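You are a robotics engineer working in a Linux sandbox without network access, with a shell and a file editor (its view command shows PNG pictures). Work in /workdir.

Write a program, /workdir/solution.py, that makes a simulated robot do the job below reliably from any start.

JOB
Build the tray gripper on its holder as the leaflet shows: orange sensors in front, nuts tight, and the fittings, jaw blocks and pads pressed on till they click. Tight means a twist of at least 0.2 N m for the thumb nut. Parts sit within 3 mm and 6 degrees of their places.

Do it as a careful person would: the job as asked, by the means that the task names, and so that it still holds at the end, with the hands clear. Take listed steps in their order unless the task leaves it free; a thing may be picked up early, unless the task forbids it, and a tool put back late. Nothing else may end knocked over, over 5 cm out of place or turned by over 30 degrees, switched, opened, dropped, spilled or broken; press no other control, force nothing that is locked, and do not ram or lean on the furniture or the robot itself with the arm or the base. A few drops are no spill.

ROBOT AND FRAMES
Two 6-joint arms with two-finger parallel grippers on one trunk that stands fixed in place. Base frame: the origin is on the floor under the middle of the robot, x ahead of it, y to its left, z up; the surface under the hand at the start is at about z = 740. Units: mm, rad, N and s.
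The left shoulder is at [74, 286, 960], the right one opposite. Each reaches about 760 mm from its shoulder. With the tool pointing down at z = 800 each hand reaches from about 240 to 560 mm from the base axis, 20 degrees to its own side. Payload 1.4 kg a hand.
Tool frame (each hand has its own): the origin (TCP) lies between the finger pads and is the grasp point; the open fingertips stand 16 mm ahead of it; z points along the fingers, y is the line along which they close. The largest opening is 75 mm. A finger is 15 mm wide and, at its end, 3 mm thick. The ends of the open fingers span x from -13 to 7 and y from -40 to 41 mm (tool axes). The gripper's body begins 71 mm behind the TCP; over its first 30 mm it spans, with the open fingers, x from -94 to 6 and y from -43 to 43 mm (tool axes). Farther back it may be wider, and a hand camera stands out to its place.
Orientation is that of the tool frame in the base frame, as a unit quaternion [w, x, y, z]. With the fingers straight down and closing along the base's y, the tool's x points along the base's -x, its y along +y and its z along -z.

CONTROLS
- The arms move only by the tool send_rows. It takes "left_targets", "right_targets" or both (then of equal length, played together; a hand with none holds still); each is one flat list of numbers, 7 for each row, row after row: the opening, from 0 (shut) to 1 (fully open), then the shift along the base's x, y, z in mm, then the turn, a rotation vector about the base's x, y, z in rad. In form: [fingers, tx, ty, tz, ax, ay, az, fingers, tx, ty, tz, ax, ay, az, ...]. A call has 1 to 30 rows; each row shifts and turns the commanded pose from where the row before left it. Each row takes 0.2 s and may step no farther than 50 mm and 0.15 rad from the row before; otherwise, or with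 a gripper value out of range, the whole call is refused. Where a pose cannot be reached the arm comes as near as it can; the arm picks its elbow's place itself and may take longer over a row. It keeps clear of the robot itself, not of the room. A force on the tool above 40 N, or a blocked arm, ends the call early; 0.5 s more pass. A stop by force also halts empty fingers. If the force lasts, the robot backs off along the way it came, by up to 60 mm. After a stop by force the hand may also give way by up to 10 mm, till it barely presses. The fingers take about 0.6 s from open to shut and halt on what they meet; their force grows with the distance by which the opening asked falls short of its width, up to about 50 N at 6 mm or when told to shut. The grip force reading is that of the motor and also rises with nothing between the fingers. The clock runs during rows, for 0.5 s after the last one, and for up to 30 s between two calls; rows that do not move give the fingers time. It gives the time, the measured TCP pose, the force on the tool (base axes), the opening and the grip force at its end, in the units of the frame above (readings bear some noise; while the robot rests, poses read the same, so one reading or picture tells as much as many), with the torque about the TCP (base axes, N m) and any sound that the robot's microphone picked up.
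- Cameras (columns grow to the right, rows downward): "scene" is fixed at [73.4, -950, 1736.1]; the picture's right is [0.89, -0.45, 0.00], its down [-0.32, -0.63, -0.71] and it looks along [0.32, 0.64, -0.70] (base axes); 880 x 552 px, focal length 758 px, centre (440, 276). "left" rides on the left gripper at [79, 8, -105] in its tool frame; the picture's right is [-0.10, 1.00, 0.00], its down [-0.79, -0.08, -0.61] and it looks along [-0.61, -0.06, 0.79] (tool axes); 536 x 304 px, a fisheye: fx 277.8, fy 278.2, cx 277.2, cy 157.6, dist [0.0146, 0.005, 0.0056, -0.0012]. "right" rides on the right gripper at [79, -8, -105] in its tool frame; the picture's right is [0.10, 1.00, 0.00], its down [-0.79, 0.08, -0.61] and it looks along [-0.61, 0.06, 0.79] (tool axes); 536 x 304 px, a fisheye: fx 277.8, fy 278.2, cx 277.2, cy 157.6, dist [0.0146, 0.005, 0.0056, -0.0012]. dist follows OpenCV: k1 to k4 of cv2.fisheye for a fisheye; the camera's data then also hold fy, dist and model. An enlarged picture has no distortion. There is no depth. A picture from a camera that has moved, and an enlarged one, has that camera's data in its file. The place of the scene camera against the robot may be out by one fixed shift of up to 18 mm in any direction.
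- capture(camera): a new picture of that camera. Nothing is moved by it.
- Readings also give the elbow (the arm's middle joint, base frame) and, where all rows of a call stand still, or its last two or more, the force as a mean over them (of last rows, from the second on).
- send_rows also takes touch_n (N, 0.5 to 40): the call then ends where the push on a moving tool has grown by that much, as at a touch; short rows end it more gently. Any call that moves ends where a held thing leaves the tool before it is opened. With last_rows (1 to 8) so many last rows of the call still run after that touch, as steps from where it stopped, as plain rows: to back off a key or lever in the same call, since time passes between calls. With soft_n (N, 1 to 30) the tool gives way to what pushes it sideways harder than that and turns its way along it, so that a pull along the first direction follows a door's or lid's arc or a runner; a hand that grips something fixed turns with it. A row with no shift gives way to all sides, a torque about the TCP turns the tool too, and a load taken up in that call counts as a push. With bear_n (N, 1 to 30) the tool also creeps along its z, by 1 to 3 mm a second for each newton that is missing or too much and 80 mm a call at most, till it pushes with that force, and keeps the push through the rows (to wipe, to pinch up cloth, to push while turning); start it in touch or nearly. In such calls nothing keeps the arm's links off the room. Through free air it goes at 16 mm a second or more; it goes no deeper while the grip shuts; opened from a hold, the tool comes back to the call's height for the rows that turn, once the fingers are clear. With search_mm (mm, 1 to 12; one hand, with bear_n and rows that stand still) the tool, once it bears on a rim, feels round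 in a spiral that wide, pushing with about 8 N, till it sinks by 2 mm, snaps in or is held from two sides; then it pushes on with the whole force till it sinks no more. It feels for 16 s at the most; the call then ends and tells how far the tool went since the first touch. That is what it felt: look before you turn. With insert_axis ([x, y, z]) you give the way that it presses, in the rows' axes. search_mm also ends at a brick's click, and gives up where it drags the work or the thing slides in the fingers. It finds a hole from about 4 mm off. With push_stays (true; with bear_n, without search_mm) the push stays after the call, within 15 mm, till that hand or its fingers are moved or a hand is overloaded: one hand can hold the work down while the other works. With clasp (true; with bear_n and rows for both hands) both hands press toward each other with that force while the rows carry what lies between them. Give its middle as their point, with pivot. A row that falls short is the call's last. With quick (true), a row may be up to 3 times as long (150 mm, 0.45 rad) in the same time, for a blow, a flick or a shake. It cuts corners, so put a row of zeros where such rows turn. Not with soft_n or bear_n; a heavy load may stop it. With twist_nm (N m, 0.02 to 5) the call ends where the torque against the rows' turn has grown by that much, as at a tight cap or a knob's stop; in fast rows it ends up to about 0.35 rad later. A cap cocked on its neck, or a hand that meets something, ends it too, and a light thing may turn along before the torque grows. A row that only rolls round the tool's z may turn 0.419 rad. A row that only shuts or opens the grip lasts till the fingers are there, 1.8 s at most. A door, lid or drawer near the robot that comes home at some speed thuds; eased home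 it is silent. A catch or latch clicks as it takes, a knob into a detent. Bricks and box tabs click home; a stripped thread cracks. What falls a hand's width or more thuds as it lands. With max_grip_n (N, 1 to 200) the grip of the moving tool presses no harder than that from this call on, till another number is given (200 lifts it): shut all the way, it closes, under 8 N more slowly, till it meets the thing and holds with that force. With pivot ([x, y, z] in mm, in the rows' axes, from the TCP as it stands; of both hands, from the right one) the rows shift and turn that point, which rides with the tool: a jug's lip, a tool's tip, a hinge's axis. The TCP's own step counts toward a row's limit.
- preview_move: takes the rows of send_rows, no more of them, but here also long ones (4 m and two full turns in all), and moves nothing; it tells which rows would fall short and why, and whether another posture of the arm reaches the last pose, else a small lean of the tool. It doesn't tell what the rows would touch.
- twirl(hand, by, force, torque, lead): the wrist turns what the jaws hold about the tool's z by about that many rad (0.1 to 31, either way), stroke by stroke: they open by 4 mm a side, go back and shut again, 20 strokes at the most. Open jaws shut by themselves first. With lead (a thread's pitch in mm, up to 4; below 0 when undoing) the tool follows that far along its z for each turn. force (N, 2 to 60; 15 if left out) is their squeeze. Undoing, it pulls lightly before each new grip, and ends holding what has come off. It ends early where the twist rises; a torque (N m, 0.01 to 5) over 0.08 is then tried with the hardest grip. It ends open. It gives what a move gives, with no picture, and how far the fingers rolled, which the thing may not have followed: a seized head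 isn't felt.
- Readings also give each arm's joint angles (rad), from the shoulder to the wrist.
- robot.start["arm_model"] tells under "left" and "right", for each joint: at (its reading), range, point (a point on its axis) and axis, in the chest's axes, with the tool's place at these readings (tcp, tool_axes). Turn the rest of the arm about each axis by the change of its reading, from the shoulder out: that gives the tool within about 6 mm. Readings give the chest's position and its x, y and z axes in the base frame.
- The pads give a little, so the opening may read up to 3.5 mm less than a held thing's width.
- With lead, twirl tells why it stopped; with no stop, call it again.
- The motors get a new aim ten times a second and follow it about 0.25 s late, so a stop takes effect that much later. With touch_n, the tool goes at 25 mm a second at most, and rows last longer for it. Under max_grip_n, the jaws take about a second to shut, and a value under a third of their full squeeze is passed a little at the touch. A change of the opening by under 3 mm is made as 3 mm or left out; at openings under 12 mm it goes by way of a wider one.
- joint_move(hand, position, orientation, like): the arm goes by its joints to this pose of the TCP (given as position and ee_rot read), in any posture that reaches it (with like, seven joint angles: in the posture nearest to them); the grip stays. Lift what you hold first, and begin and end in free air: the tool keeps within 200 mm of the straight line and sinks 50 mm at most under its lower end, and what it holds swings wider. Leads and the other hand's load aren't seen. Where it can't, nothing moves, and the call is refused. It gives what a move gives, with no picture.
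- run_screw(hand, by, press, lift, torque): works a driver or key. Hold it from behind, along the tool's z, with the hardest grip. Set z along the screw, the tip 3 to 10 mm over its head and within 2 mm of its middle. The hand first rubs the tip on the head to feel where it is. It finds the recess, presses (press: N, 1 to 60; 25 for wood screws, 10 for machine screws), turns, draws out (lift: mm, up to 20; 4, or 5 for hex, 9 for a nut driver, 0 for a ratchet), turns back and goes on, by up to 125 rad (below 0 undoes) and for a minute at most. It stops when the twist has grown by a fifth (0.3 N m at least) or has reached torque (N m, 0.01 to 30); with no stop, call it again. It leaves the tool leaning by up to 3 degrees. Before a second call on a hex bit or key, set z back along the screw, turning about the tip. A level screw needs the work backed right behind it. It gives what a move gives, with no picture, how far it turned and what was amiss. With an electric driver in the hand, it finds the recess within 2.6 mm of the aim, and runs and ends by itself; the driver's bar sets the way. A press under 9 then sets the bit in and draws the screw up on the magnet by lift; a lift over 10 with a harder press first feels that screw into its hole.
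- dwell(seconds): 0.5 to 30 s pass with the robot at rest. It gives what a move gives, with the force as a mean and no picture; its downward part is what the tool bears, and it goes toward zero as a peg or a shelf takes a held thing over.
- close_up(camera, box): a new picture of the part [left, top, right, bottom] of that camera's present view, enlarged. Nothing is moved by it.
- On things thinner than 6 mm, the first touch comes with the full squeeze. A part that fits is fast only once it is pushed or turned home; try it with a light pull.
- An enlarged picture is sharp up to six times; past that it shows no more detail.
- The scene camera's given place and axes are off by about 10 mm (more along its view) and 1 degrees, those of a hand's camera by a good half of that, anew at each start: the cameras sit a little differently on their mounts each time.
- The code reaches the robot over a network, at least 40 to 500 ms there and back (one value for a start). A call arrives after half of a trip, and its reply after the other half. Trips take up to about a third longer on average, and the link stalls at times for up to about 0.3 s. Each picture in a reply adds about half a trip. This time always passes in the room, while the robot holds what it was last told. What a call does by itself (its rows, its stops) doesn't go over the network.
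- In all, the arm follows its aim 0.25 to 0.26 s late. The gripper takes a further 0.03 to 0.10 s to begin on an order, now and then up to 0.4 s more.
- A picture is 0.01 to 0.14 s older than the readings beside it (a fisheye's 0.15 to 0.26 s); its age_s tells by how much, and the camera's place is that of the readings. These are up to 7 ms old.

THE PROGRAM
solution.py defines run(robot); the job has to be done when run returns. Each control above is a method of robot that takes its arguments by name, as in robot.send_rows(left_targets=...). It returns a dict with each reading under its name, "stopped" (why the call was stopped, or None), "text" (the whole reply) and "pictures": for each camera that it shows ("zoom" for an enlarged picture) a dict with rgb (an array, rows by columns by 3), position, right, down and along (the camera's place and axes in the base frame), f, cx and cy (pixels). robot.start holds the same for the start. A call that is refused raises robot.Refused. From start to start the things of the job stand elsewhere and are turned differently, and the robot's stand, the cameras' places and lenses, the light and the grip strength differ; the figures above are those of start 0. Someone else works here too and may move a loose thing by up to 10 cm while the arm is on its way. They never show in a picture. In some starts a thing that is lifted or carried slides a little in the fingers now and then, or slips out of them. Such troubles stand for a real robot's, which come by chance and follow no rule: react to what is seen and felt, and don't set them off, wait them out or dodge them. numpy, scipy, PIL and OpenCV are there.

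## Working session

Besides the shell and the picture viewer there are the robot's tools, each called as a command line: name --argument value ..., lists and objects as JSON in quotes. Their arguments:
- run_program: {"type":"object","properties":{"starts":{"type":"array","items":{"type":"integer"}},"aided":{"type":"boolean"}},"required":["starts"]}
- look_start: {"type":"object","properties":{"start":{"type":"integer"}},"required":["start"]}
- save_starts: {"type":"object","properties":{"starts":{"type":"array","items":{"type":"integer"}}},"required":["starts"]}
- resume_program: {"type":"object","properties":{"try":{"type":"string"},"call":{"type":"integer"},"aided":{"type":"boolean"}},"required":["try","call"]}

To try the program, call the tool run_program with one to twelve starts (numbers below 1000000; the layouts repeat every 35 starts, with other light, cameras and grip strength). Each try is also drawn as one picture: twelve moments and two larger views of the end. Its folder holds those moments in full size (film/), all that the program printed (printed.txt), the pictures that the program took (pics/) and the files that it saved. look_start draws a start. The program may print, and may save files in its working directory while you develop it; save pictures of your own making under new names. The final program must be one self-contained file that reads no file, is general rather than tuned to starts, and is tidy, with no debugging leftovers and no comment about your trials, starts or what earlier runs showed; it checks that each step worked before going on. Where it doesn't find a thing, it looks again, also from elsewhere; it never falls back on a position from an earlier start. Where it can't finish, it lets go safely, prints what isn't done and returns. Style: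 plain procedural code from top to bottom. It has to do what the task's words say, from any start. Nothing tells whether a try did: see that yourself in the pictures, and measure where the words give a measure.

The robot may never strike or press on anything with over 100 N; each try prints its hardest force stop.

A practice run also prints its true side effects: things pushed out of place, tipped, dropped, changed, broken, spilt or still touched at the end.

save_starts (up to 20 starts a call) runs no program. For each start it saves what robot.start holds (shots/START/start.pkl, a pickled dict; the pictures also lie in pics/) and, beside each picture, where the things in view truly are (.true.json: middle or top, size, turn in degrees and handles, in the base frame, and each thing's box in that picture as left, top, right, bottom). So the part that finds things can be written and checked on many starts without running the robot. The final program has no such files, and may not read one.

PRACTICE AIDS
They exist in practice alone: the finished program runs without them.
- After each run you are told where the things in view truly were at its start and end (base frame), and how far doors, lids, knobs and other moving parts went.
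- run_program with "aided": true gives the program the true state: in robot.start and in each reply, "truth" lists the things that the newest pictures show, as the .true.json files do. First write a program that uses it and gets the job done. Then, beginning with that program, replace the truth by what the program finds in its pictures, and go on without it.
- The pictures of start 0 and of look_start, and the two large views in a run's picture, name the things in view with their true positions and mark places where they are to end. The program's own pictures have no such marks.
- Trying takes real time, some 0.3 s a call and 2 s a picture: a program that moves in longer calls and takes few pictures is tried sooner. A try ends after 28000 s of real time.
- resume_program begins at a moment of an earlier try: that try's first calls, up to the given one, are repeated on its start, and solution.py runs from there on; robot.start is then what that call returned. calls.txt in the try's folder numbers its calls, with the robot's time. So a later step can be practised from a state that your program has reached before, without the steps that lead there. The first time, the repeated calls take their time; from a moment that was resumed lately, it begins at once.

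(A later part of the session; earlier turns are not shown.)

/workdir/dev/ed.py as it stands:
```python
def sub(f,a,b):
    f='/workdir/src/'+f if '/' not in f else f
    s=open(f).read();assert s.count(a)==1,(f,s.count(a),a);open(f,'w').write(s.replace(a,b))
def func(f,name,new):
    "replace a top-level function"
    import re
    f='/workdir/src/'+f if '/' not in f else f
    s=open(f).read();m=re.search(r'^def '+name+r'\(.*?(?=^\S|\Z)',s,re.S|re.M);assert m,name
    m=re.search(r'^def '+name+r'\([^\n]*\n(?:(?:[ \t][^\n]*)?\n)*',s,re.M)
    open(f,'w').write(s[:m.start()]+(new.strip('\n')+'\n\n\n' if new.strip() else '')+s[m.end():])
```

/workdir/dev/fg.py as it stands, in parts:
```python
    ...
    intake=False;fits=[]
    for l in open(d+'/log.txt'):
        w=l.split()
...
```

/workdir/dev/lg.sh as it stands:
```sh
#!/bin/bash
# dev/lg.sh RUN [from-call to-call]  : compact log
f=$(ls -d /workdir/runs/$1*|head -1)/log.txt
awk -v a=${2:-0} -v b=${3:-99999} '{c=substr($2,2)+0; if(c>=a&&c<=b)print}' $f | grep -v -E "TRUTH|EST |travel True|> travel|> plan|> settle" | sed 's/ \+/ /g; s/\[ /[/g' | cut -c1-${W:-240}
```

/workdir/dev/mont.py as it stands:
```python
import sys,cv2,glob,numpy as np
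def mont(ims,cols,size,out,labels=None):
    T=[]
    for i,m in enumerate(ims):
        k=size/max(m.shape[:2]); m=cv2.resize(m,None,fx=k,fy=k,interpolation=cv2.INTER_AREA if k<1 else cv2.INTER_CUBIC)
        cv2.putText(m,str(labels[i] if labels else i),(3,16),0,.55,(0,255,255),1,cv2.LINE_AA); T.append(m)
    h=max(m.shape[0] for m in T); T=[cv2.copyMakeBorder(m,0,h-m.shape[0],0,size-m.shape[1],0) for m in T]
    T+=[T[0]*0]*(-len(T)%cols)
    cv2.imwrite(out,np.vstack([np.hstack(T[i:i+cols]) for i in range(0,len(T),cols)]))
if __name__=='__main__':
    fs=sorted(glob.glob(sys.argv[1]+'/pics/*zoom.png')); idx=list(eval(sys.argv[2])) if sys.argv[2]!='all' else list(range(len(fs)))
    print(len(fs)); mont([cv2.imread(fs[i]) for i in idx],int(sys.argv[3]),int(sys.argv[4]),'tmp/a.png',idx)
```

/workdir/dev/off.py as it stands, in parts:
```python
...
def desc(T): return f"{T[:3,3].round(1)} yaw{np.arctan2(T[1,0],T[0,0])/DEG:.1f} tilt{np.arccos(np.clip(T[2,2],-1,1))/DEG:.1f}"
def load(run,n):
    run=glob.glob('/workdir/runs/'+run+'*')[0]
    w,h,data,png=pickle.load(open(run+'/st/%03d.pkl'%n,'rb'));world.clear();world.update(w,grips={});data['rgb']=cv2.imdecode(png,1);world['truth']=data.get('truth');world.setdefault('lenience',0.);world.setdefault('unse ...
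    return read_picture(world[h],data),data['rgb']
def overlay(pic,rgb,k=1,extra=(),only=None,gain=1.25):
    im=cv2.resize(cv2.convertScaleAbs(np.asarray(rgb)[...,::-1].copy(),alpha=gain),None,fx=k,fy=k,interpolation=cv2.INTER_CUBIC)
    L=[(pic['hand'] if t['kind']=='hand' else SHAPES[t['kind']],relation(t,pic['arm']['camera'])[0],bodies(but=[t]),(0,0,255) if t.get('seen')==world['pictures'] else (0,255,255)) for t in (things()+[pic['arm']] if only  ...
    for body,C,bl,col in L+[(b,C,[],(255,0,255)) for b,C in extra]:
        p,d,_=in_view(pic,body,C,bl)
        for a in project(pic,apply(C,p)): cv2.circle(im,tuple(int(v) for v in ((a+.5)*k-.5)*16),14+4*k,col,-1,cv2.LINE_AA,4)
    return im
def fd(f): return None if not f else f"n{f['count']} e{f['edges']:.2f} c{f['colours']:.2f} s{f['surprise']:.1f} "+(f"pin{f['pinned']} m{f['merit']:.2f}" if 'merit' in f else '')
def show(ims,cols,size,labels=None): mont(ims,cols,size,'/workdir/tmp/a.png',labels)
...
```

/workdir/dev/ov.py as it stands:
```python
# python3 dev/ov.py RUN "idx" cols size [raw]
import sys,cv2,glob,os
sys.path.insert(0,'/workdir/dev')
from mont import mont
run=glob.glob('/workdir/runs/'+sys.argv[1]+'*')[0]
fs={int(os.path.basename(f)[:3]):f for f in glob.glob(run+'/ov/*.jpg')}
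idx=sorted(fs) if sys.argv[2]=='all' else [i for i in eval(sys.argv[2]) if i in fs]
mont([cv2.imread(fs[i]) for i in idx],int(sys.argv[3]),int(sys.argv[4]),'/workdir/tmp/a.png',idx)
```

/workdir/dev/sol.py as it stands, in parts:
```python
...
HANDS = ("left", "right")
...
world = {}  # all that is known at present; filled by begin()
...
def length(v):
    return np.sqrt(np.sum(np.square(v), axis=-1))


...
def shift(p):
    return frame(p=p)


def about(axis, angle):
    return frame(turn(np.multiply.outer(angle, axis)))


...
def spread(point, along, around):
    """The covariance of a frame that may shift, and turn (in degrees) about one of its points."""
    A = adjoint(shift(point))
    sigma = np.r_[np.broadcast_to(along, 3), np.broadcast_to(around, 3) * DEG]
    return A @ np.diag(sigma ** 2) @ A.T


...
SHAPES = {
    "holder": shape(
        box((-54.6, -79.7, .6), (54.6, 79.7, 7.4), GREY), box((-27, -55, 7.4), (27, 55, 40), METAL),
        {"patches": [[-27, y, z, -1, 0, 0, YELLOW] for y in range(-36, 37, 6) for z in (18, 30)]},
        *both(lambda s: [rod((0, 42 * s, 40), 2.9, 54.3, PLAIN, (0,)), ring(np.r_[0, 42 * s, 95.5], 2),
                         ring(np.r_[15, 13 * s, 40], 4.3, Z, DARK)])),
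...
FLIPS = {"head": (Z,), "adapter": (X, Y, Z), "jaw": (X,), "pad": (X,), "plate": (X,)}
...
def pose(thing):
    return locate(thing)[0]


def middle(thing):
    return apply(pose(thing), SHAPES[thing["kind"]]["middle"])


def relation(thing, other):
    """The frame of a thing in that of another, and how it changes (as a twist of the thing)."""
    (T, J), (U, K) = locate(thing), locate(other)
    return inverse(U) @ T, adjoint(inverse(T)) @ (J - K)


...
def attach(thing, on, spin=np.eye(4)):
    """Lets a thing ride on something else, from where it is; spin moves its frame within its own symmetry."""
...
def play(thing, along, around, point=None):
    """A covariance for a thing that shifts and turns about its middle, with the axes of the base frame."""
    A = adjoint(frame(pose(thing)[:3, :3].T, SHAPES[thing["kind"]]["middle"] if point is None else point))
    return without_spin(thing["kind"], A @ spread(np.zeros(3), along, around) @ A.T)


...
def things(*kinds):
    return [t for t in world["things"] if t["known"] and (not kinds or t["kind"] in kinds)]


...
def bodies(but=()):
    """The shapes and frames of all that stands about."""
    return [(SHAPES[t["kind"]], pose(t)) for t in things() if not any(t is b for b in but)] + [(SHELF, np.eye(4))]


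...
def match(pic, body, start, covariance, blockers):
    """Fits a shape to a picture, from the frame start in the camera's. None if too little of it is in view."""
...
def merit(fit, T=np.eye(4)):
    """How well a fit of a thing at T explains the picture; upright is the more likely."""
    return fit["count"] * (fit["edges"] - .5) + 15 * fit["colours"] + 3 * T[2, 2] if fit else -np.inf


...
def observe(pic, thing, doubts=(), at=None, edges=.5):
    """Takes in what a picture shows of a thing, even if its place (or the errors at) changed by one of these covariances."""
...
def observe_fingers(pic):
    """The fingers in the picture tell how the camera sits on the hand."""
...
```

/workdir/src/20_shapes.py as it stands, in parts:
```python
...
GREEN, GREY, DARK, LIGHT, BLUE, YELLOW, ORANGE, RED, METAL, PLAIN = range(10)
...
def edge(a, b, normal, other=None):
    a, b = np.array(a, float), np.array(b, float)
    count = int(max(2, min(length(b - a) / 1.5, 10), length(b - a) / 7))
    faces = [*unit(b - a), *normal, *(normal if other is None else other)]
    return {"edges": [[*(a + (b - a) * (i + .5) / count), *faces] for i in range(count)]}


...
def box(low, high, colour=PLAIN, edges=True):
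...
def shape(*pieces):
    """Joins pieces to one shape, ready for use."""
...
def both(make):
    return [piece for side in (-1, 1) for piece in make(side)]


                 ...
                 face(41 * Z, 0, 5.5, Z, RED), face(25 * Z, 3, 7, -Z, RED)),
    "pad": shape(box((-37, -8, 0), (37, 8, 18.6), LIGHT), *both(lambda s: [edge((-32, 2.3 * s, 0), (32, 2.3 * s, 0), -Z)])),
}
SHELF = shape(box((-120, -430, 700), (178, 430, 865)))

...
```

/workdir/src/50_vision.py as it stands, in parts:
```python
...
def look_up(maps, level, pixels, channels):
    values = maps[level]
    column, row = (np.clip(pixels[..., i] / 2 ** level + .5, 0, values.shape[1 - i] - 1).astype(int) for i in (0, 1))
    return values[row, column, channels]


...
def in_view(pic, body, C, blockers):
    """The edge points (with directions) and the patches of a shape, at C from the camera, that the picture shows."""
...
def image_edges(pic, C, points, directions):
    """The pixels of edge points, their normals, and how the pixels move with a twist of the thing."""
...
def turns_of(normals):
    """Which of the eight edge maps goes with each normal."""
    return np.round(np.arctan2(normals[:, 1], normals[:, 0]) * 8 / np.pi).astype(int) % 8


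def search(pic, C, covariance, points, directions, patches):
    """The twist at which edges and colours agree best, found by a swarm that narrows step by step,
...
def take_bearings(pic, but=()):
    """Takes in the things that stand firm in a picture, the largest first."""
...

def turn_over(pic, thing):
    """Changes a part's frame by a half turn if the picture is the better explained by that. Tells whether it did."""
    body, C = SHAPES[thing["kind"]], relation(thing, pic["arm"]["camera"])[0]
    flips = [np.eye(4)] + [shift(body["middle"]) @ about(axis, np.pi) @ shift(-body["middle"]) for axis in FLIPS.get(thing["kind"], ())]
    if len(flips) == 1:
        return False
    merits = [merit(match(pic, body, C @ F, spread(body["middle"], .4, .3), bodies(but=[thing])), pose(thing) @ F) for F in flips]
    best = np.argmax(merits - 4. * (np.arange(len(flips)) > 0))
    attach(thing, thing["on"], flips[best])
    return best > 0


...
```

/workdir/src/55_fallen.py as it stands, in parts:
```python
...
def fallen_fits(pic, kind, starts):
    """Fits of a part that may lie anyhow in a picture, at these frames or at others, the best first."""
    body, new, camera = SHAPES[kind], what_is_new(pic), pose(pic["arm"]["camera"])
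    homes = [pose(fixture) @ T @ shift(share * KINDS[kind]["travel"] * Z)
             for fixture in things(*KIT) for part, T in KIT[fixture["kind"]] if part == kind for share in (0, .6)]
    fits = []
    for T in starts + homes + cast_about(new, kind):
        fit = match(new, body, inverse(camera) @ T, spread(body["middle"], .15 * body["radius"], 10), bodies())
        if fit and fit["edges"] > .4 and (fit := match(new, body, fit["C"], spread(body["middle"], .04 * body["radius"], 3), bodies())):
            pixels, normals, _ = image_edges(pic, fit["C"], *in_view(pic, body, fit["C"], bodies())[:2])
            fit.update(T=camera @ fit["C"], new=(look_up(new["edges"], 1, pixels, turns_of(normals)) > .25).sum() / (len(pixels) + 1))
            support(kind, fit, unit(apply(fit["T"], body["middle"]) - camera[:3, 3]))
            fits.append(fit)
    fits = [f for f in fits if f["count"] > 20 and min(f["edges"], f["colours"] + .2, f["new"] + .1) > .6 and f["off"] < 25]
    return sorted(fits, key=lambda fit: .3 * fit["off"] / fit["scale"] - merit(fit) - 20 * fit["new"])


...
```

View /workdir/tmp/a.png

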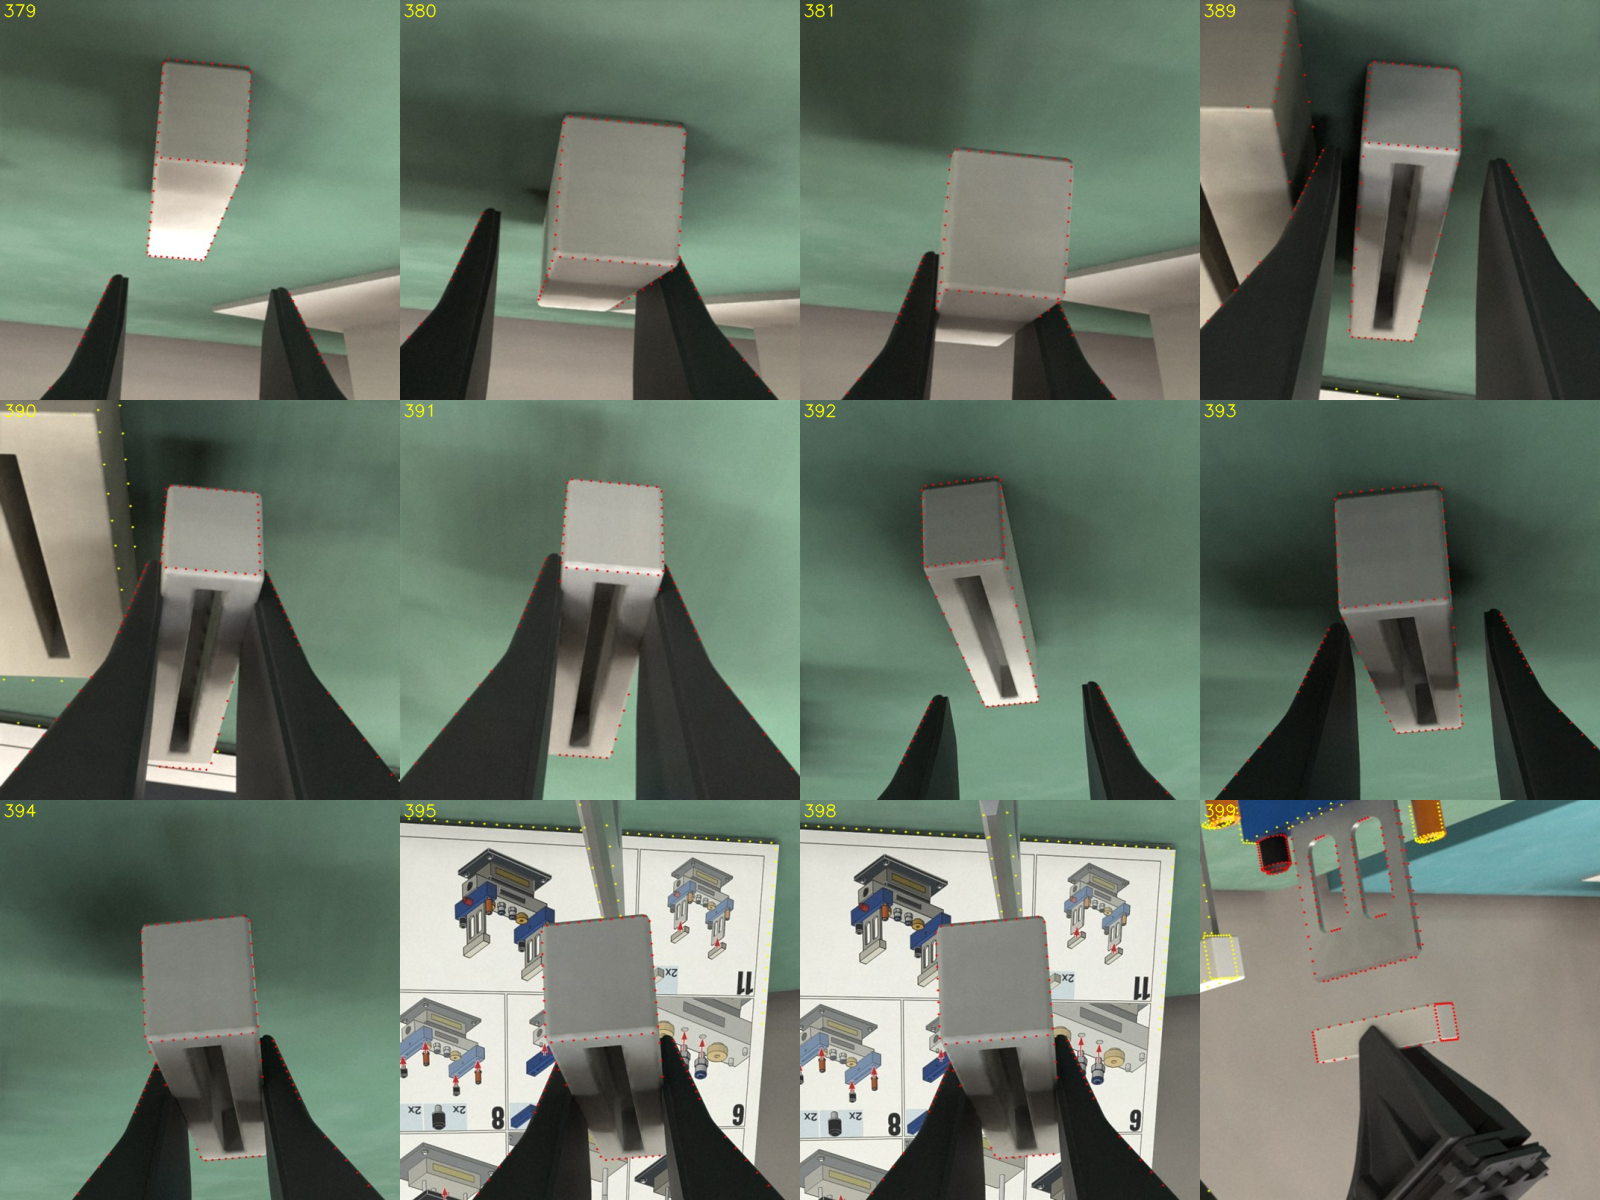

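```bash
cd /workdir; cat dev/off.py; cat dev/ed.py; cat dev/t1.py; ls dev
```

```text
# offline: load the state saved at a picture.  from off import *; pic,rgb=load('007_start0',14)
import sys,glob,pickle,os,time
sys.path.insert(0,'/workdir/dev')
import sol
from sol import *
from mont import mont
np.set_printoptions(precision=2,suppress=True,linewidth=200)
def desc(T): return f"{T[:3,3].round(1)} yaw{np.arctan2(T[1,0],T[0,0])/DEG:.1f} tilt{np.arccos(np.clip(T[2,2],-1,1))/DEG:.1f}"
def load(run,n):
    run=glob.glob('/workdir/runs/'+run+'*')[0]
    w,h,data,png=pickle.load(open(run+'/st/%03d.pkl'%n,'rb'));world.clear();world.update(w,grips={});data['rgb']=cv2.imdecode(png,1);world['truth']=data.get('truth');world.setdefault('lenience',0.);world.setdefault('unseen',np.ones(len(TABLE_GRID)));[(t.setdefault('last',None),t.setdefault('misses',0)) for t in world['things']];world.setdefault('green',np.ones(len(TABLE_GRID)))
    return read_picture(world[h],data),data['rgb']
def overlay(pic,rgb,k=1,extra=(),only=None,gain=1.25):
    im=cv2.resize(cv2.convertScaleAbs(np.asarray(rgb)[...,::-1].copy(),alpha=gain),None,fx=k,fy=k,interpolation=cv2.INTER_CUBIC)
    L=[(pic['hand'] if t['kind']=='hand' else SHAPES[t['kind']],relation(t,pic['arm']['camera'])[0],bodies(but=[t]),(0,0,255) if t.get('seen')==world['pictures'] else (0,255,255)) for t in (things()+[pic['arm']] if only is None else only)]
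    for body,C,bl,col in L+[(b,C,[],(255,0,255)) for b,C in extra]:
        p,d,_=in_view(pic,body,C,bl)
        for a in project(pic,apply(C,p)): cv2.circle(im,tuple(int(v) for v in ((a+.5)*k-.5)*16),14+4*k,col,-1,cv2.LINE_AA,4)
    return im
def fd(f): return None if not f else f"n{f['count']} e{f['edges']:.2f} c{f['colours']:.2f} s{f['surprise']:.1f} "+(f"pin{f['pinned']} m{f['merit']:.2f}" if 'merit' in f else '')
def show(ims,cols,size,labels=None): mont(ims,cols,size,'/workdir/tmp/a.png',labels)
def topview(mark=None,tools=(),c=None,r=260,k=1.2):
    c=(middle(mark) if c is None else c)[:2];n=int(2*r*k);im=np.full((n,n,3),(120,150,110),np.uint8);px=lambda p:np.c_[(c[1]-p[:,1]+r)*k,(c[0]-p[:,0]+r)*k].astype(np.int32)
    S=[(apply(pose(t),s),t is mark) for t in things() for s in SHAPES[t['kind']]['solids']]
    for p,m in sorted(S,key=lambda s:s[0][:,2].max()):
        h=cv2.convexHull(px(p));v=int(min(255,60+(p[:,2].max()-TABLE)*1.6));cv2.fillConvexPoly(im,h,(0,0,255) if m else (v,v,v));cv2.polylines(im,[h],True,(0,0,0))
    for T,g in tools:
        for s in hand_shape(g)['solids']: cv2.polylines(im,[cv2.convexHull(px(apply(T,s)))],True,(255,0,0))
    for h in HANDS: cv2.circle(im,tuple(int(v) for v in px(BASE[h][None])[0]),int(490*k),(0,255,255))
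    return im
def sub(f,a,b):
    f='/workdir/src/'+f if '/' not in f else f
    s=open(f).read();assert s.count(a)==1,(f,s.count(a),a);open(f,'w').write(s.replace(a,b))
def func(f,name,new):
    "replace a top-level function"
    import re
    f='/workdir/src/'+f if '/' not in f else f
    s=open(f).read();m=re.search(r'^def '+name+r'\(.*?(?=^\S|\Z)',s,re.S|re.M);assert m,name
    m=re.search(r'^def '+name+r'\([^\n]*\n(?:(?:[ \t][^\n]*)?\n)*',s,re.M)
    open(f,'w').write(s[:m.start()]+(new.strip('\n')+'\n\n\n' if new.strip() else '')+s[m.end():])
from off import *
ims=[]
for run,n,k in(('022_start10',67,'dowel'),('022_start12',64,'dowel'),('022_start12',75,'dowel'),('022_start14',52,'dowel'),('022_start10',366,'pin')):
    pic,rgb=load(run,n);observe_fingers(pic);t=min([t for t in things(k) if not t['done']],key=lambda t:length(middle(t)-pose(pic['arm'])[:3,3]))
    f=try_fit(pic,t);c=project(pic,apply(f['C'],SHAPES[k]['middle'])).astype(int);print(fd(f),f['scale'],pic['noise'])
    crop=lambda im,k:im[k*(c[1]-140):k*(c[1]+140),k*(c[0]-50):k*(c[0]+50)] if c[1]>140 else im[:k*280,k*(c[0]-50):k*(c[0]+50)]
    e=cv2.resize((pic['edges'][0].max(2)*255).astype(np.uint8),None,fx=3,fy=3)[...,None].repeat(3,2)
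    ims.append(np.hstack([crop(overlay(pic,rgb,3,[(SHAPES[k],f['C'])],[]),3),crop(e,3)]))
cv2.imwrite('/workdir/tmp/a.png',cv2.resize(np.hstack(ims),None,fx=.66,fy=.66,interpolation=cv2.INTER_AREA))
KEEP
col.py
dim.py
drop.py
e1.py
e2.py
e3.py
ed.py
exp1.py
exp2.py
exp_base.py
fg.py
hook.py
ik0.py
kin0.py
lay.py
leaf.py
lg.sh
m_fing.py
m_grip.py
m_holder.py
m_kin.py
m_kin2.py
m_kin3.py
m_parts.py
mont.py
off.py
ov.py
pics.py
pk.py
sm.py
sol.py
t1.py
td.py
tf.py
tg.py
th.py
tp.py
tq.py
tv.py
tw.py
v0.py
x.py
z.py
```

```bash
cd /workdir/dev; cat > t2.py <<'E'
from off import *
ims=[]
for run,n in [('022_start14',k) for k in (387,388,389,392,393)]:
    pic,rgb=load(run,n);observe_fingers(pic)
    c=[t for t in things('pad') if not t['done']]
    if not c: print(n,'none');continue
    t=c[0];observe(pic,t,[play(t,(4,4,1),4)]);body=SHAPES['pad'];C=relation(t,pic['arm']['camera'])[0]
    F=shift(body['middle'])@about(X,np.pi)@shift(-body['middle'])
    fs=[match(pic,body,C@f,spread(body['middle'],.4,.3),bodies(but=[t])) for f in(np.eye(4),F)]
    print(n,desc(pose(t)),[(fd(f),round(merit(f,pose(t)@g),1)) for f,g in zip(fs,(np.eye(4),F))])
    ims.append(overlay(pic,rgb,2,[(body,fs[1]['C'])],[]))
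show(ims,3,660)
E
python3 t2.py
```

```text
387 none
388 [ 591.9 -221.2  740.6] yaw173.5 tilt1.0 [('n70 e0.93 c0.80 s0.1 ', np.float64(45.1)), ('n90 e0.90 c0.80 s0.1 ', np.float64(45.1))]
389 [ 589.8 -218.8  741. ] yaw173.7 tilt1.1 [('n70 e0.97 c0.80 s0.1 ', np.float64(48.1)), ('n90 e0.94 c0.80 s0.1 ', np.float64(49.1))]
392 [420.5  69.9 739.9] yaw-158.1 tilt0.1 [('n70 e0.96 c0.98 s0.7 ', np.float64(49.7)), ('n90 e0.92 c0.96 s0.6 ', np.float64(49.3))]
393 [420.6  70.  739.9] yaw-158.0 tilt0.1 [('n70 e0.83 c0.83 s4.4 ', np.float64(38.4)), ('n90 e0.91 c0.83 s0.0 ', np.float64(46.4))]
```

View /workdir/tmp/a.png

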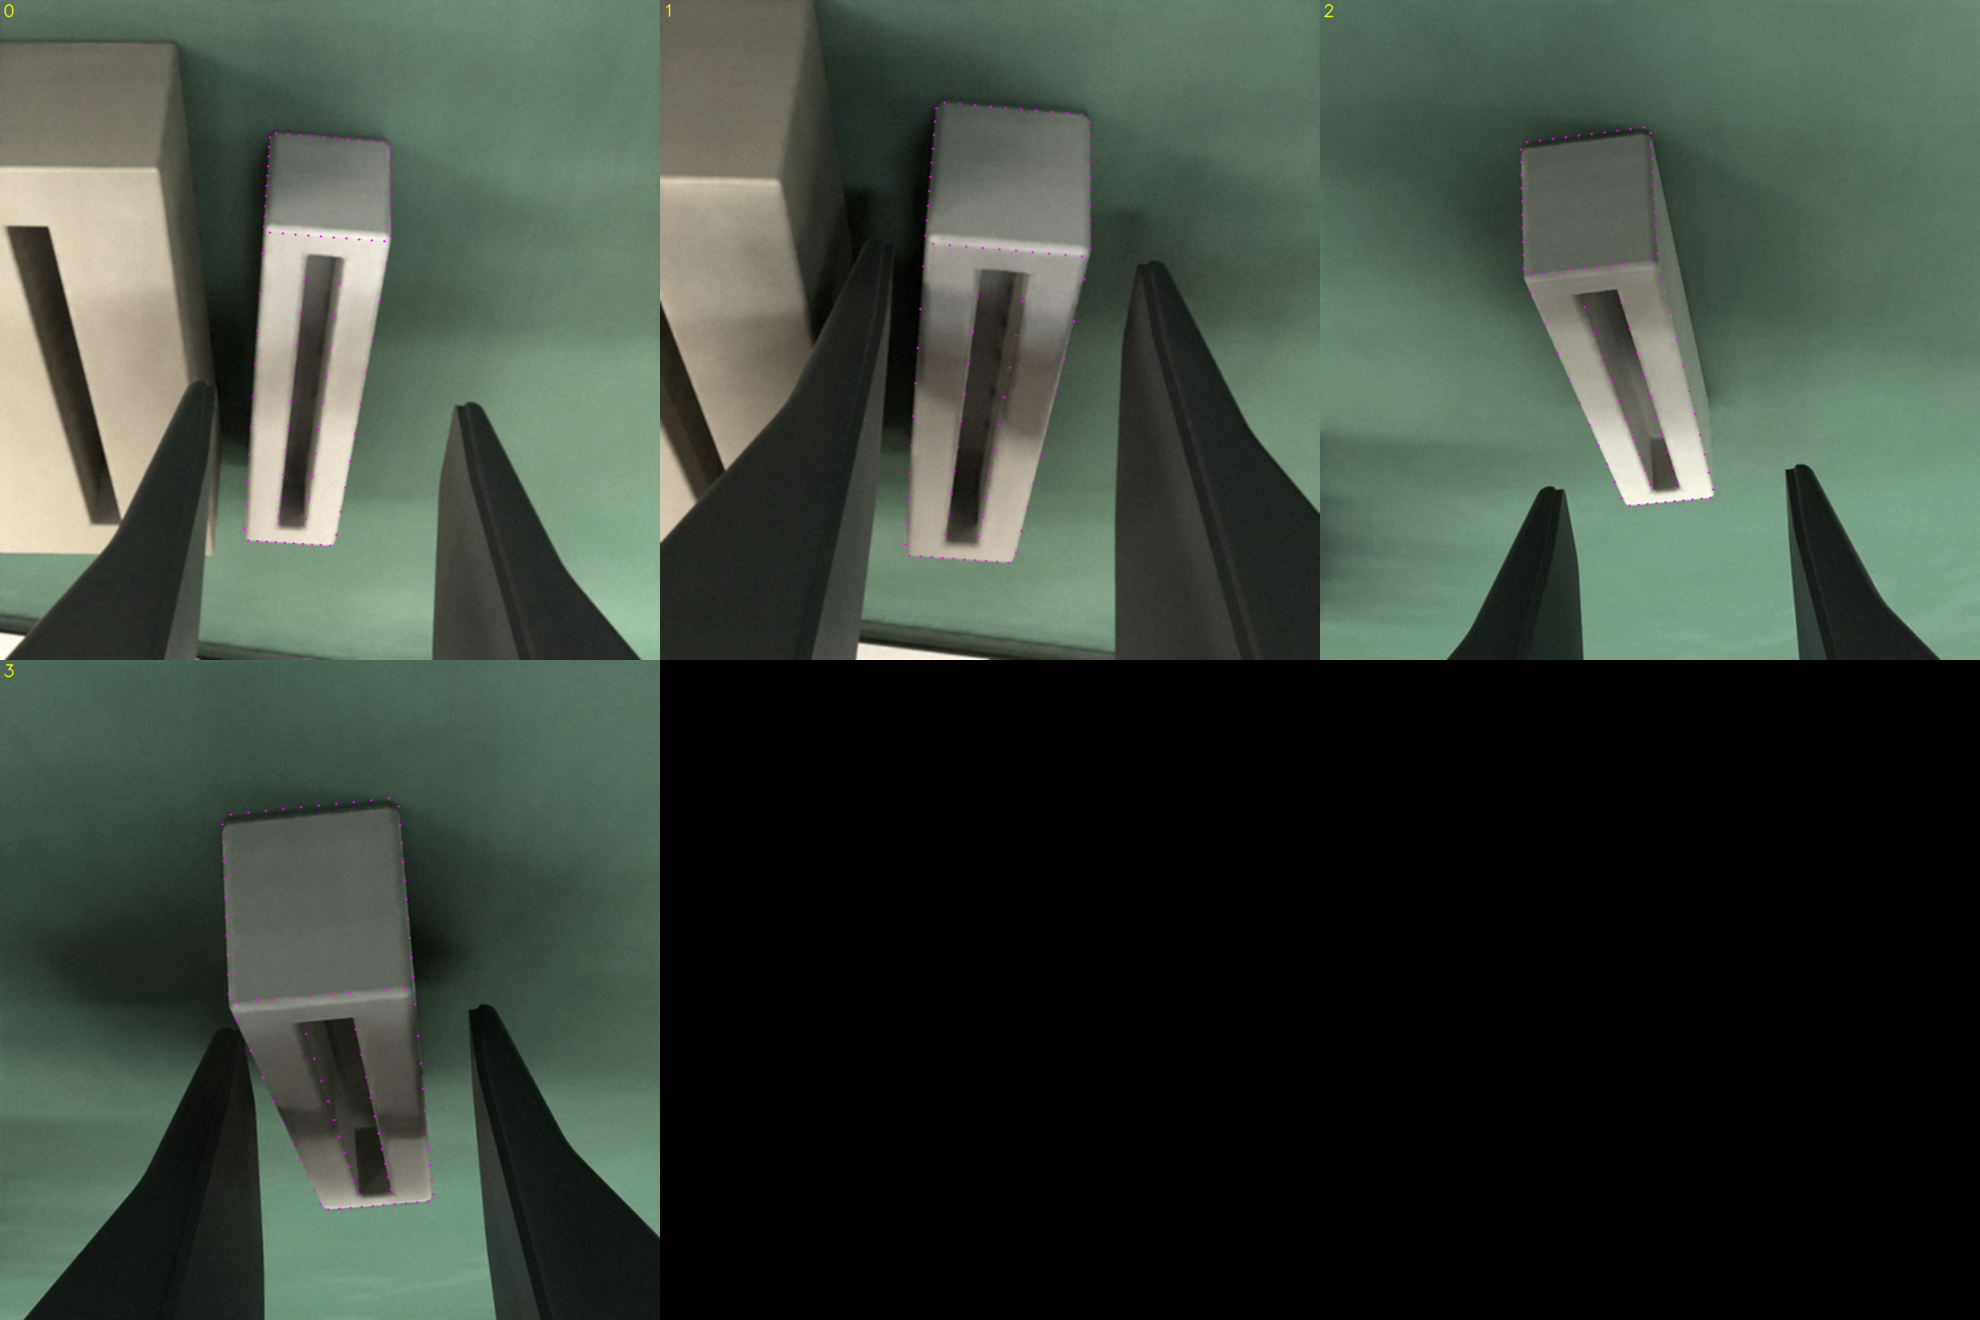

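```bash
cd /workdir/dev; cat > /tmp/p1.py <<'E'
from ed import *
sub('20_shapes.py','''    "pad": shape(box((-37, -8, 0), (37, 8, 18.6), LIGHT), *both(lambda s: [edge((-32, 2.3 * s, 0), (32, 2.3 * s, 0), -Z)])),''',
'''    "pad": shape(box((-37, -8, 0), (37, 8, 18.6), LIGHT),
                 *both(lambda s: [edge((32.5 * s, -2.4, 0), (32.5 * s, 2.4, 0), -Z)]
                       + both(lambda t: [edge((0, 2.4 * s, 0), (32.5 * t, 2.4 * s, 0), -Z)]))),''')
func('50_vision.py','turn_over','''
def edges_found(pic, body, C, blockers):
    """Which of a shape's edge points in view have an edge of the picture close by."""
    pixels, normals, _ = image_edges(pic, C, *in_view(pic, body, C, blockers)[:2])
    return look_up(pic["edges"], 1, pixels, turns_of(normals)) > .25


def turn_over(pic, thing):
    """Changes a part's frame by a half turn if the picture is the better explained by that. Tells whether it did."""
    body, blockers = SHAPES[thing["kind"]], bodies(but=[thing])
    flips = [shift(body["middle"]) @ about(axis, np.pi) @ shift(-body["middle"]) for axis in FLIPS.get(thing["kind"], ())]
    fit = flips and match(pic, body, relation(thing, pic["arm"]["camera"])[0], spread(body["middle"], .4, .3), blockers)
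    if not fit:
        return False
    merits = [(edges_found(pic, body, fit["C"] @ F, blockers) - .5).sum() + 3 * (pose(thing) @ F)[2, 2] for F in [np.eye(4)] + flips]
    if max(merits) > merits[0] + 4:
        attach(thing, thing["on"], flips[np.argmax(merits[1:])])
    return max(merits) > merits[0] + 4
''')
sub('55_fallen.py','''            pixels, normals, _ = image_edges(pic, fit["C"], *in_view(pic, body, fit["C"], bodies())[:2])
            fit.update(T=camera @ fit["C"], new=(look_up(new["edges"], 1, pixels, turns_of(normals)) > .25).sum() / (len(pixels) + 1))
''','''            found = edges_found(new, body, fit["C"], bodies())
            fit.update(T=camera @ fit["C"], new=found.sum() / (len(found) + 1))
''')
E
python3 /tmp/p1.py 2>&1 | tail -3 || true; PYTHONPATH=. python3 /tmp/p1.py 2>&1 | tail -3; cd ..; python3 build.py dev/hook.py; cd dev; cat > t3.py <<'E'
from off import *
import re
out={}
for run in sys.argv[1:]:
    d=glob.glob('/workdir/runs/'+run)[0];kind=None;ctx=None
    for l in open(d+'/log.txt'):
        m=re.search(r'> (take|bring|set_down) (\w+)( \w+)?',l)
        if m: ctx=m[1];kind=m[2] if ctx=='take' else kind
        if re.search(r'< (take|bring|set_down)',l): ctx=None
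        m=re.search(r'PIC (\d+) (\w) zoom',l)
        if m and ctx and kind in FLIPS:
            n=int(m[1])
            if not os.path.exists(d+'/st/%03d.pkl'%n): continue
            pic,rgb=load(run,n);observe_fingers(pic);take_bearings(pic)
            held=[world[h]['holds'] for h in HANDS if world[h]['holds']]
            c=held or sorted([t for t in things(kind) if not t['done']],key=lambda t:length(middle(t)-pose(pic['arm'])[:3,3]))
            if not c or not observe(pic,c[0],[play(c[0],(4,4,1),4)]): continue
            t=c[0];body=SHAPES[kind];bl=bodies(but=[t])
            fit=match(pic,body,relation(t,pic['arm']['camera'])[0],spread(body['middle'],.4,.3),bl)
            if not fit: continue
            Fs=[np.eye(4)]+[shift(body['middle'])@about(a,np.pi)@shift(-body['middle']) for a in FLIPS[kind]]
            ms=[(edges_found(pic,body,fit['C']@F,bl)-.5).sum()+3*(pose(t)@F)[2,2] for F in Fs]
            v=(max(ms[2:]) if kind=='adapter' else max(ms[1:]))-ms[0]
            out.setdefault((kind,'own' if pic['arm']['holds'] else 'other' if held else 'table'),[]).append((round(v),run[4:],n))
for k,v in sorted(out.items()): v.sort();print(k,[a[0] for a in v],v[-3:])
E
export OMP_NUM_THREADS=1; (python3 t3.py 022_start10 022_start12 > /tmp/a.txt &  python3 t3.py 022_start14 022_start19 021_start7 > /tmp/b.txt; wait); cat /tmp/a.txt /tmp/b.txt | cut -c1-330
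```

```text
  File "/tmp/p1.py", line 1, in <module>
    from ed import *
ModuleNotFoundError: No module named 'ed'
2542 lines
('adapter', 'other') [-24, -24] [(-24, 'start10', 104), (-24, 'start12', 92)]
('adapter', 'own') [-28, -28, -27, -26, -24] [(-27, 'start12', 84), (-26, 'start12', 91), (-24, 'start10', 103)]
('adapter', 'table') [-28, -28, -28, -28, -28, -27, -26, -26] [(-27, 'start12', 83), (-26, 'start10', 97), (-26, 'start12', 88)]
('head', 'other') [-26, -24] [(-26, 'start10', 117), (-24, 'start12', 104)]
('head', 'own') [-28, -28, -28, -28, -27, -26] [(-28, 'start12', 103), (-27, 'start12', 102), (-26, 'start10', 109)]
('head', 'table') [-28, -28, -28, -28, -28, -28, -27, -25] [(-28, 'start12', 101), (-27, 'start12', 95), (-25, 'start10', 108)]
('jaw', 'other') [-28, -27, -26, -25] [(-27, 'start10', 210), (-26, 'start12', 175), (-25, 'start10', 228)]
('jaw', 'own') [-46, -35, -19, -14, -14, -14, -14, -14, -14, -14, -14, -14, -13, -6, -6, 0, 0] [(-6, 'start12', 174), (0, 'start10', 226), (0, 'start12', 173)]
('jaw', 'table') [-34, -34, -32, -14, -14, -14, -14, -14, -14, -14, -14, -14, -14, -14, -14, -14, -14, -14, -13, 0, 0, 0] [(0, 'start10', 224), (0, 'start10', 225), (0, 'start12', 172)]
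('pad', 'other') [-6, -6, -6, -6] [(-6, 'start10', 425), (-6, 'start12', 355), (-6, 'start12', 368)]
('pad', 'own') [-29, -29, -29, -29, -29, -28, -28, -28, -27, -27, -27, -27, -25, -18, 0, 0, 0, 0, 0, 0, 0] [(0, 'start10', 406), (0, 'start10', 409), (0, 'start10', 410)]
('pad', 'table') [-29, -29, -29, -29, -29, -29, -29, -29, -29, -29, -29, -28, -28, -28, -27, -27, -22, -21, -18, -11, 0, 0, 0, 0, 0, 0] [(0, 'start10', 404), (0, 'start10', 407), (0, 'start10', 408)]
('plate', 'other') [-38, -38, -37, -22] [(-38, 'start12', 313), (-37, 'start10', 332), (-22, 'start12', 286)]
('plate', 'own') [-24, -23, -20, -18, -6, -6, -6, -6, -6, -6, -2] [(-6, 'start12', 284), (-6, 'start12', 285), (-2, 'start12', 304)]
('plate', 'table') [-32, -29, -28, -24, -23, -6, -6, -6, -6, -6, -6, -6, -6, -5, -5, -5, -5, -2, -2] [(-5, 'start10', 317), (-2, 'start12', 302), (-2, 'start12', 303)]
('adapter', 'other') [-23, -23] [(-23, 'start14', 92), (-23, 'start7', 49)]
('adapter', 'own') [-28, -28, -28, -28, -26, -25] [(-28, 'start7', 48), (-26, 'start14', 85), (-25, 'start14', 91)]
('adapter', 'table') [-28, -28, -28, -28, -28, -28, -28, -28, -27, -20] [(-28, 'start7', 45), (-27, 'start7', 46), (-20, 'start19', 79)]
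('head', 'other') [-28, -15] [(-28, 'start7', 65), (-15, 'start14', 118)]
('head', 'own') [-28, -28, -28, -23, 0, 0, 0, 0, 0, 0] [(0, 'start14', 117), (0, 'start7', 59), (0, 'start7', 60)]
('head', 'table') [-28, -28, -28, -28, -27, -26, -24, 0, 0, 0, 0, 0, 28] [(0, 'start7', 57), (0, 'start7', 58), (28, 'start14', 113)]
('jaw', 'other') [-30, -30, -20, -19] [(-30, 'start7', 172), (-20, 'start7', 189), (-19, 'start14', 219)]
('jaw', 'own') [-45, -41, -41, -40, -39, -39, -37, -37, -33, -31, -15, -14, -14, 0, 1] [(-14, 'start14', 196), (0, 'start14', 214), (1, 'start14', 213)]
('jaw', 'table') [-40, -40, -40, -40, -40, -40, -38, -38, -38, -36, -35, -33, -29, -24, -14, -14, -14, -14, -14, -13] [(-14, 'start14', 211), (-14, 'start14', 212), (-13, 'start14', 188)]
('pad', 'other') [-6, -6, -6, -6, -6, -6, -6, -6, -6, -6, -6] [(-6, 'start14', 425), (-6, 'start14', 428), (-6, 'start7', 381)]
('pad', 'own') [-29, -29, -29, -26, -23, -6, 0, 0, 0, 9, 10, 10, 10, 10, 11, 11, 12, 12, 12, 13, 13, 13, 14, 15, 15] [(14, 'start14', 414), (15, 'start14', 390), (15, 'start14', 411)]
('pad', 'table') [-29, -29, -29, -29, -29, -28, -28, -22, 0, 0, 0, 0, 0, 10, 11, 13, 15, 17, 17, 17, 17] [(17, 'start14', 392), (17, 'start14', 405), (17, 'start14', 418)]
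('plate', 'other') [-39, -37, -30] [(-39, 'start14', 335), (-37, 'start14', 306), (-30, 'start7', 272)]
('plate', 'own') [-37, -35, -33, -32, -26, -23, -21, -20, -6, -6, -6, -6, -6] [(-6, 'start7', 266), (-6, 'start7', 270), (-6, 'start7', 271)]
('plate', 'table') [-34, -34, -34, -34, -33, -30, -22, -21, -6, -6, -6, -6, -6, -6, -6, -6, 0, 1, 34] [(0, 'start14', 292), (1, 'start14', 291), (34, 'start14', 301)]
```

```bash
cd /workdir; python3 dev/sm.py 022_start10 | tail -4 | cut -c1-1200; W=200 dev/lg.sh 022_start10 1185 1250 | grep -v -E "send_|> lean_in|> push_in" | head -90
```

```text
pin c1004 p334: [r t-10s0>t-18s15] ***DROP FORGET(pin c1017) !travel(c1017) !bring(c1017) !install(c1017) GO_AND_SEE FALLEN [r t29s12>t27s0 LAY] [r t-9s0>t-18s15] !check_load(c1047) !check_load(c1049) L16.3 p-1.8 @[0. 0. 0.5] y0.0 t0.1  142s
pin c1058 p350: [r t-2s0>t44s44] ***DROP FORGET(pin c1069) !travel(c1069) !bring(c1069) !install(c1069) GO_AND_SEE FOUND [l t45s0>t-25s0 LAY] FORGET(pin c1077) - !take(c1078) GO_AND_SEE FOUND [r t-18s0>t52s0 LAY] [l t-29s0>t-18s16] FORGET(pin c1103) FALLEN !take(c1103) [l t-13s3>t-18s16] FORGET(pin c1105) FALLEN !take(c1105) [l t-24s1>t-39s29] FORGET(pin c1107) FALLEN !take(c1107) [l t-32s9>t-39s29] !check_load(c1117) L23.9 L19.5 p1.64 @[0.2 0. 2.8] y0.0 t2.3 PRESS_ON_TOP @[-0. 0.1 0.2] y0.0 t1.2  246s
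pad c1306 p410: [r t36s0>t36s1] ***DROP FORGET(pad c1318) !travel(c1318) !bring(c1318) !install(c1318) GO_AND_SEE FALLEN [r t18s1>t18s0 sl1.5 sk45 LAY] [l t18s0>t18s1] L10.7 L9.73 L9.73 L7.52 L10.3 L4.34 p0.68 L-0.2 <snap> L-1.3 @[0.1 -0.1 -0.2] y0.2 t0.5  252s
 missing [] 4116.3s
3427.4 c1185 PIC 389 l zoom f1088
3427.5 c1185 fit plate n112 e0.84 c1.00 s0.7 r5 [-0.1 0.2 -0.7] 0.3deg
3427.5 c1185 fit plate wobble n112 e0.82 c1.00 s0.5 r20 [-0. -0. -0.8] 0.3deg
3427.5 c1185 fit jaw n57 e0.84 c1.00 s3.0 r1 [-0.2 -0.5 0.4] 0.1deg
3427.5 c1185 fit sensor n62 e0.65 c0.93 s3.0 r1 [0.3 0.1 0.4] 0.1deg
3427.6 c1185 fit sensor n81 e0.85 c0.79 s0.4 r1 [0.1 -0.1 0. ] 0.1deg
3427.6 c1185 fit buffer n31 e0.84 c0.90 s0.2 r1 [-0. 0. -0.2] 0.1deg
3427.6 c1185 fit pad n51 e0.71 c0.64 s15.1 r3 [1.4 0.2 -1.4] 0.3deg
3427.6 c1185 < check_load True 
3427.6 c1185 < bring [0. 0. 0.] yaw0.0 tilt0.0 
3429.6 c1186 TEXT stops so far: 1, the hardest at 43 N
3429.6 c1186 > check_load right [[409.93 -86.34 944.38]
3431.0 c1187 PIC 390 r zoom f1017
3431.0 c1187 fit pad n71 e0.77 c0.71 s2.8 r5 [-0.4 -0. 0.5] 0.2deg
3431.1 c1187 fit pad wide n71 e0.85 c0.70 s0.2 r40 [-0.5 -0. 0.6] 0.5deg
3431.1 c1187 fit pad wide n14 e0.57 c1.00 s17.0 r110 [-7.4 -0.2 -29.2] 16.1deg
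3431.1 c1187 < check_load True 
3431.1 c1187 > find_mouth right pad [0. 0. 0.] yaw0.0 tilt0.0
3432.4 c1188 TEXT stops so far: 1, the hardest at 43 N
3433.9 c1189 TEXT stops so far: 1, the hardest at 43 N
3442.4 c1190 TEXT stops so far: 1, the hardest at 43 N
3445.1 c1191 TEXT stops so far: 1, the hardest at 43 N
3445.1 c1191 < lean_in 10.71 [2.2 -0.2 10.7] yaw-0.9 tilt1.0
3447.3 c1192 TEXT stops so far: 1, the hardest at 43 N
3448.4 c1193 TEXT stops so far: 1, the hardest at 43 N
3456.3 c1194 TEXT stops so far: 1, the hardest at 43 N
3458.9 c1195 TEXT stops so far: 1, the hardest at 43 N
3458.9 c1195 < lean_in 10.98 [1.2 1.2 11. ] yaw-0.2 tilt1.2
3461.1 c1196 TEXT stops so far: 1, the hardest at 43 N
3463.7 c1197 TEXT stops so far: 1, the hardest at 43 N
3473.6 c1198 TEXT stops so far: 1, the hardest at 43 N
3476.4 c1199 TEXT stops so far: 1, the hardest at 43 N
3476.4 c1199 < lean_in 10.58 [3.4 1.8 10.6] yaw-0.1 tilt0.9
3478.6 c1200 TEXT stops so far: 1, the hardest at 43 N
3480.4 c1201 TEXT stops so far: 1, the hardest at 43 N
3488.2 c1202 TEXT stops so far: 1, the hardest at 43 N
3491.2 c1203 TEXT stops so far: 1, the hardest at 43 N
3491.2 c1203 < lean_in 10.59 [0.2 1.6 10.6] yaw-0.2 tilt1.5
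3493.4 c1204 TEXT stops so far: 1, the hardest at 43 N
3495.7 c1205 TEXT stops so far: 1, the hardest at 43 N
3504.3 c1206 TEXT stops so far: 1, the hardest at 43 N
3507.9 c1207 TEXT stops so far: 1, the hardest at 43 N
3507.9 c1207 < lean_in 10.66 [1.1 -0.3 10.7] yaw0.5 tilt0.8
3509.9 c1208 TEXT stops so far: 1, the hardest at 43 N
3511.8 c1209 TEXT stops so far: 1, the hardest at 43 N
3519.4 c1210 TEXT stops so far: 1, the hardest at 43 N
3523.1 c1211 TEXT stops so far: 1, the hardest at 43 N
3523.1 c1211 < lean_in 11.18 [3.1 2.3 11.2] yaw-0.6 tilt1.9
3526.4 c1212 TEXT stops so far: 1, the hardest at 43 N
3528.6 c1213 TEXT stops so far: 1, the hardest at 43 N
3538.5 c1214 TEXT stops so far: 1, the hardest at 43 N
3542.0 c1215 TEXT stops so far: 1, the hardest at 43 N
3542.0 c1215 < lean_in 10.92 [-2.3 1.7 10.9] yaw-0.4 tilt0.8
3545.3 c1216 TEXT stops so far: 1, the hardest at 43 N
3547.4 c1217 TEXT stops so far: 1, the hardest at 43 N
3558.6 c1218 TEXT stops so far: 1, the hardest at 43 N
3563.1 c1219 TEXT stops so far: 1, the hardest at 43 N
3563.1 c1219 < lean_in 10.93 [1.8 -0.6 10.9] yaw-0.3 tilt0.1
3563.1 c1219 < find_mouth False 
3563.1 c1219 > slide_in right pad
3568.8 c1220 TEXT stops so far: 1, the hardest at 43 N
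3568.8 c1220 < push_in 11.65 [5.4 1.9 11.7] yaw-0.7 tilt1.8
3576.5 c1221 TEXT stops so far: 1, the hardest at 43 N
3579.8 c1222 TEXT stops so far: 1, the hardest at 43 N
3579.8 c1222 < lean_in 11.08 [5.3 1.4 11.1] yaw-0.3 tilt2.2
3584.1 c1223 TEXT stops so far: 1, the hardest at 43 N
3584.1 c1223 < push_in 12.56 [6.7 3.1 12.6] yaw-0.4 tilt3.5
3604.3 c1224 TEXT the right tool went since the first touch: [-1.0, 7.2, -8.1] | stops so far: 1, the hardest at 43 N
3608.1 c1225 TEXT stops so far: 1, the hardest at 43 N
3608.1 c1225 < push_in 4.31 [11.6 16.5 4.3] yaw-2.4 tilt10.9
3608.1 c1225 < slide_in True 
3611.1 c1226 TEXT stops so far: 1, the hardest at 43 N
3613.6 c1227 TEXT stops so far: 1, the hardest at 43 N
3613.6 c1227 < lean_in 2.94 [10.7 15.1 2.9] yaw-1.7 tilt10.0
3616.9 c1228 TEXT stops so far: 1, the hardest at 43 N
3620.5 c1229 TEXT stops so far: 1, the hardest at 43 N
3620.5 c1229 < lean_in 2.94 [11.2 16.4 2.9] yaw-1.3 tilt10.4
3624.5 c1230 TEXT stops so far: 1, the hardest at 43 N
3628.1 c1231 TEXT stops so far: 1, the hardest at 43 N
3628.1 c1231 < lean_in 1.84 [11.8 17.2 1.8] yaw-0.4 tilt10.7
3633.1 c1232 TEXT stops so far: 1, the hardest at 43 N
3638.0 c1233 TEXT stops so far: 1, the hardest at 43 N
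3638.0 c1233 < lean_in 0.44 [13.1 18.3 0.4] yaw-0.5 tilt11.1
3638.0 c1233 > straighten right pad
3641.2 c1234 TEXT stops so far: 1, the hardest at 43 N
3643.5 c1235 TEXT stops so far: 1, the hardest at 43 N
3643.5 c1235 < straighten None 
3646.1 c1236 TEXT stops so far: 1, the hardest at 43 N
3652.0 c1237 TEXT stops so far: 1, the hardest at 43 N
3652.0 c1237 > find_on_seat right pad pad [0. 0. 0.] yaw0.0 tilt0.0
```

```bash
cd /workdir; python3 dev/sm.py 022_start10 | grep "^pad c11" | cut -c1-1500; W=200 dev/lg.sh 022_start10 1170 1187 | grep -E "PIC|fit p" ; python3 dev/ov.py 022_start10 "[384,385,386,387,388,389,390,391,392]" 3 536
```

```text
3408.7 c1175 PIC 385 r zoom f990
3408.7 c1175 fit pad n60 e0.77 c1.00 s0.7 r23 [0.8 -0.8 -0.4] 0.6deg
3408.7 c1175 fit pad wide n80 e0.70 c1.00 s0.3 r56 [0.9 -0.8 -0.6] 0.7deg
3408.8 c1175 fit pad wide n68 e0.76 c1.00 s0.1 r77 [0.8 -0.8 -0.7] 0.6deg
3411.2 c1177 PIC 386 r zoom f1018
3411.3 c1177 fit pad n90 e0.81 c1.00 s8.1 r7 [0.1 0.9 -0.3] 0.8deg
3411.3 c1177 fit pad wide n90 e0.78 c1.00 s0.3 r60 [0.1 0.9 -0.5] 1.1deg
3411.3 c1177 fit pad wide n90 e0.78 c1.00 s0.1 r85 [0.1 0.9 -0.6] 1.2deg
3417.1 c1182 PIC 387 r zoom f1017
3417.2 c1182 fit pad n84 e0.86 c1.00 s2.3 r6 [-0.2 0.4 -0.5] 0.2deg
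3425.5 c1184 PIC 388 r zoom f896
3425.5 c1184 fit pad n86 e0.81 c0.65 s1.2 r4 [-0. 0.1 0.2] 0.5deg
3425.6 c1184 fit pad wide n85 e0.81 c0.65 s0.5 r34 [-0. 0.1 0.2] 0.6deg
3425.6 c1184 fit pad wide n43 e0.19 c1.00 s15.8 r93 [-1.8 -0.2 -35.1] 17.4deg
3427.4 c1185 PIC 389 l zoom f1088
3427.5 c1185 fit plate n112 e0.84 c1.00 s0.7 r5 [-0.1 0.2 -0.7] 0.3deg
3427.5 c1185 fit plate wobble n112 e0.82 c1.00 s0.5 r20 [-0. -0. -0.8] 0.3deg
3427.6 c1185 fit pad n51 e0.71 c0.64 s15.1 r3 [1.4 0.2 -1.4] 0.3deg
3431.0 c1187 PIC 390 r zoom f1017
3431.0 c1187 fit pad n71 e0.77 c0.71 s2.8 r5 [-0.4 -0. 0.5] 0.2deg
3431.1 c1187 fit pad wide n71 e0.85 c0.70 s0.2 r40 [-0.5 -0. 0.6] 0.5deg
3431.1 c1187 fit pad wide n14 e0.57 c1.00 s17.0 r110 [-7.4 -0.2 -29.2] 16.1deg
```

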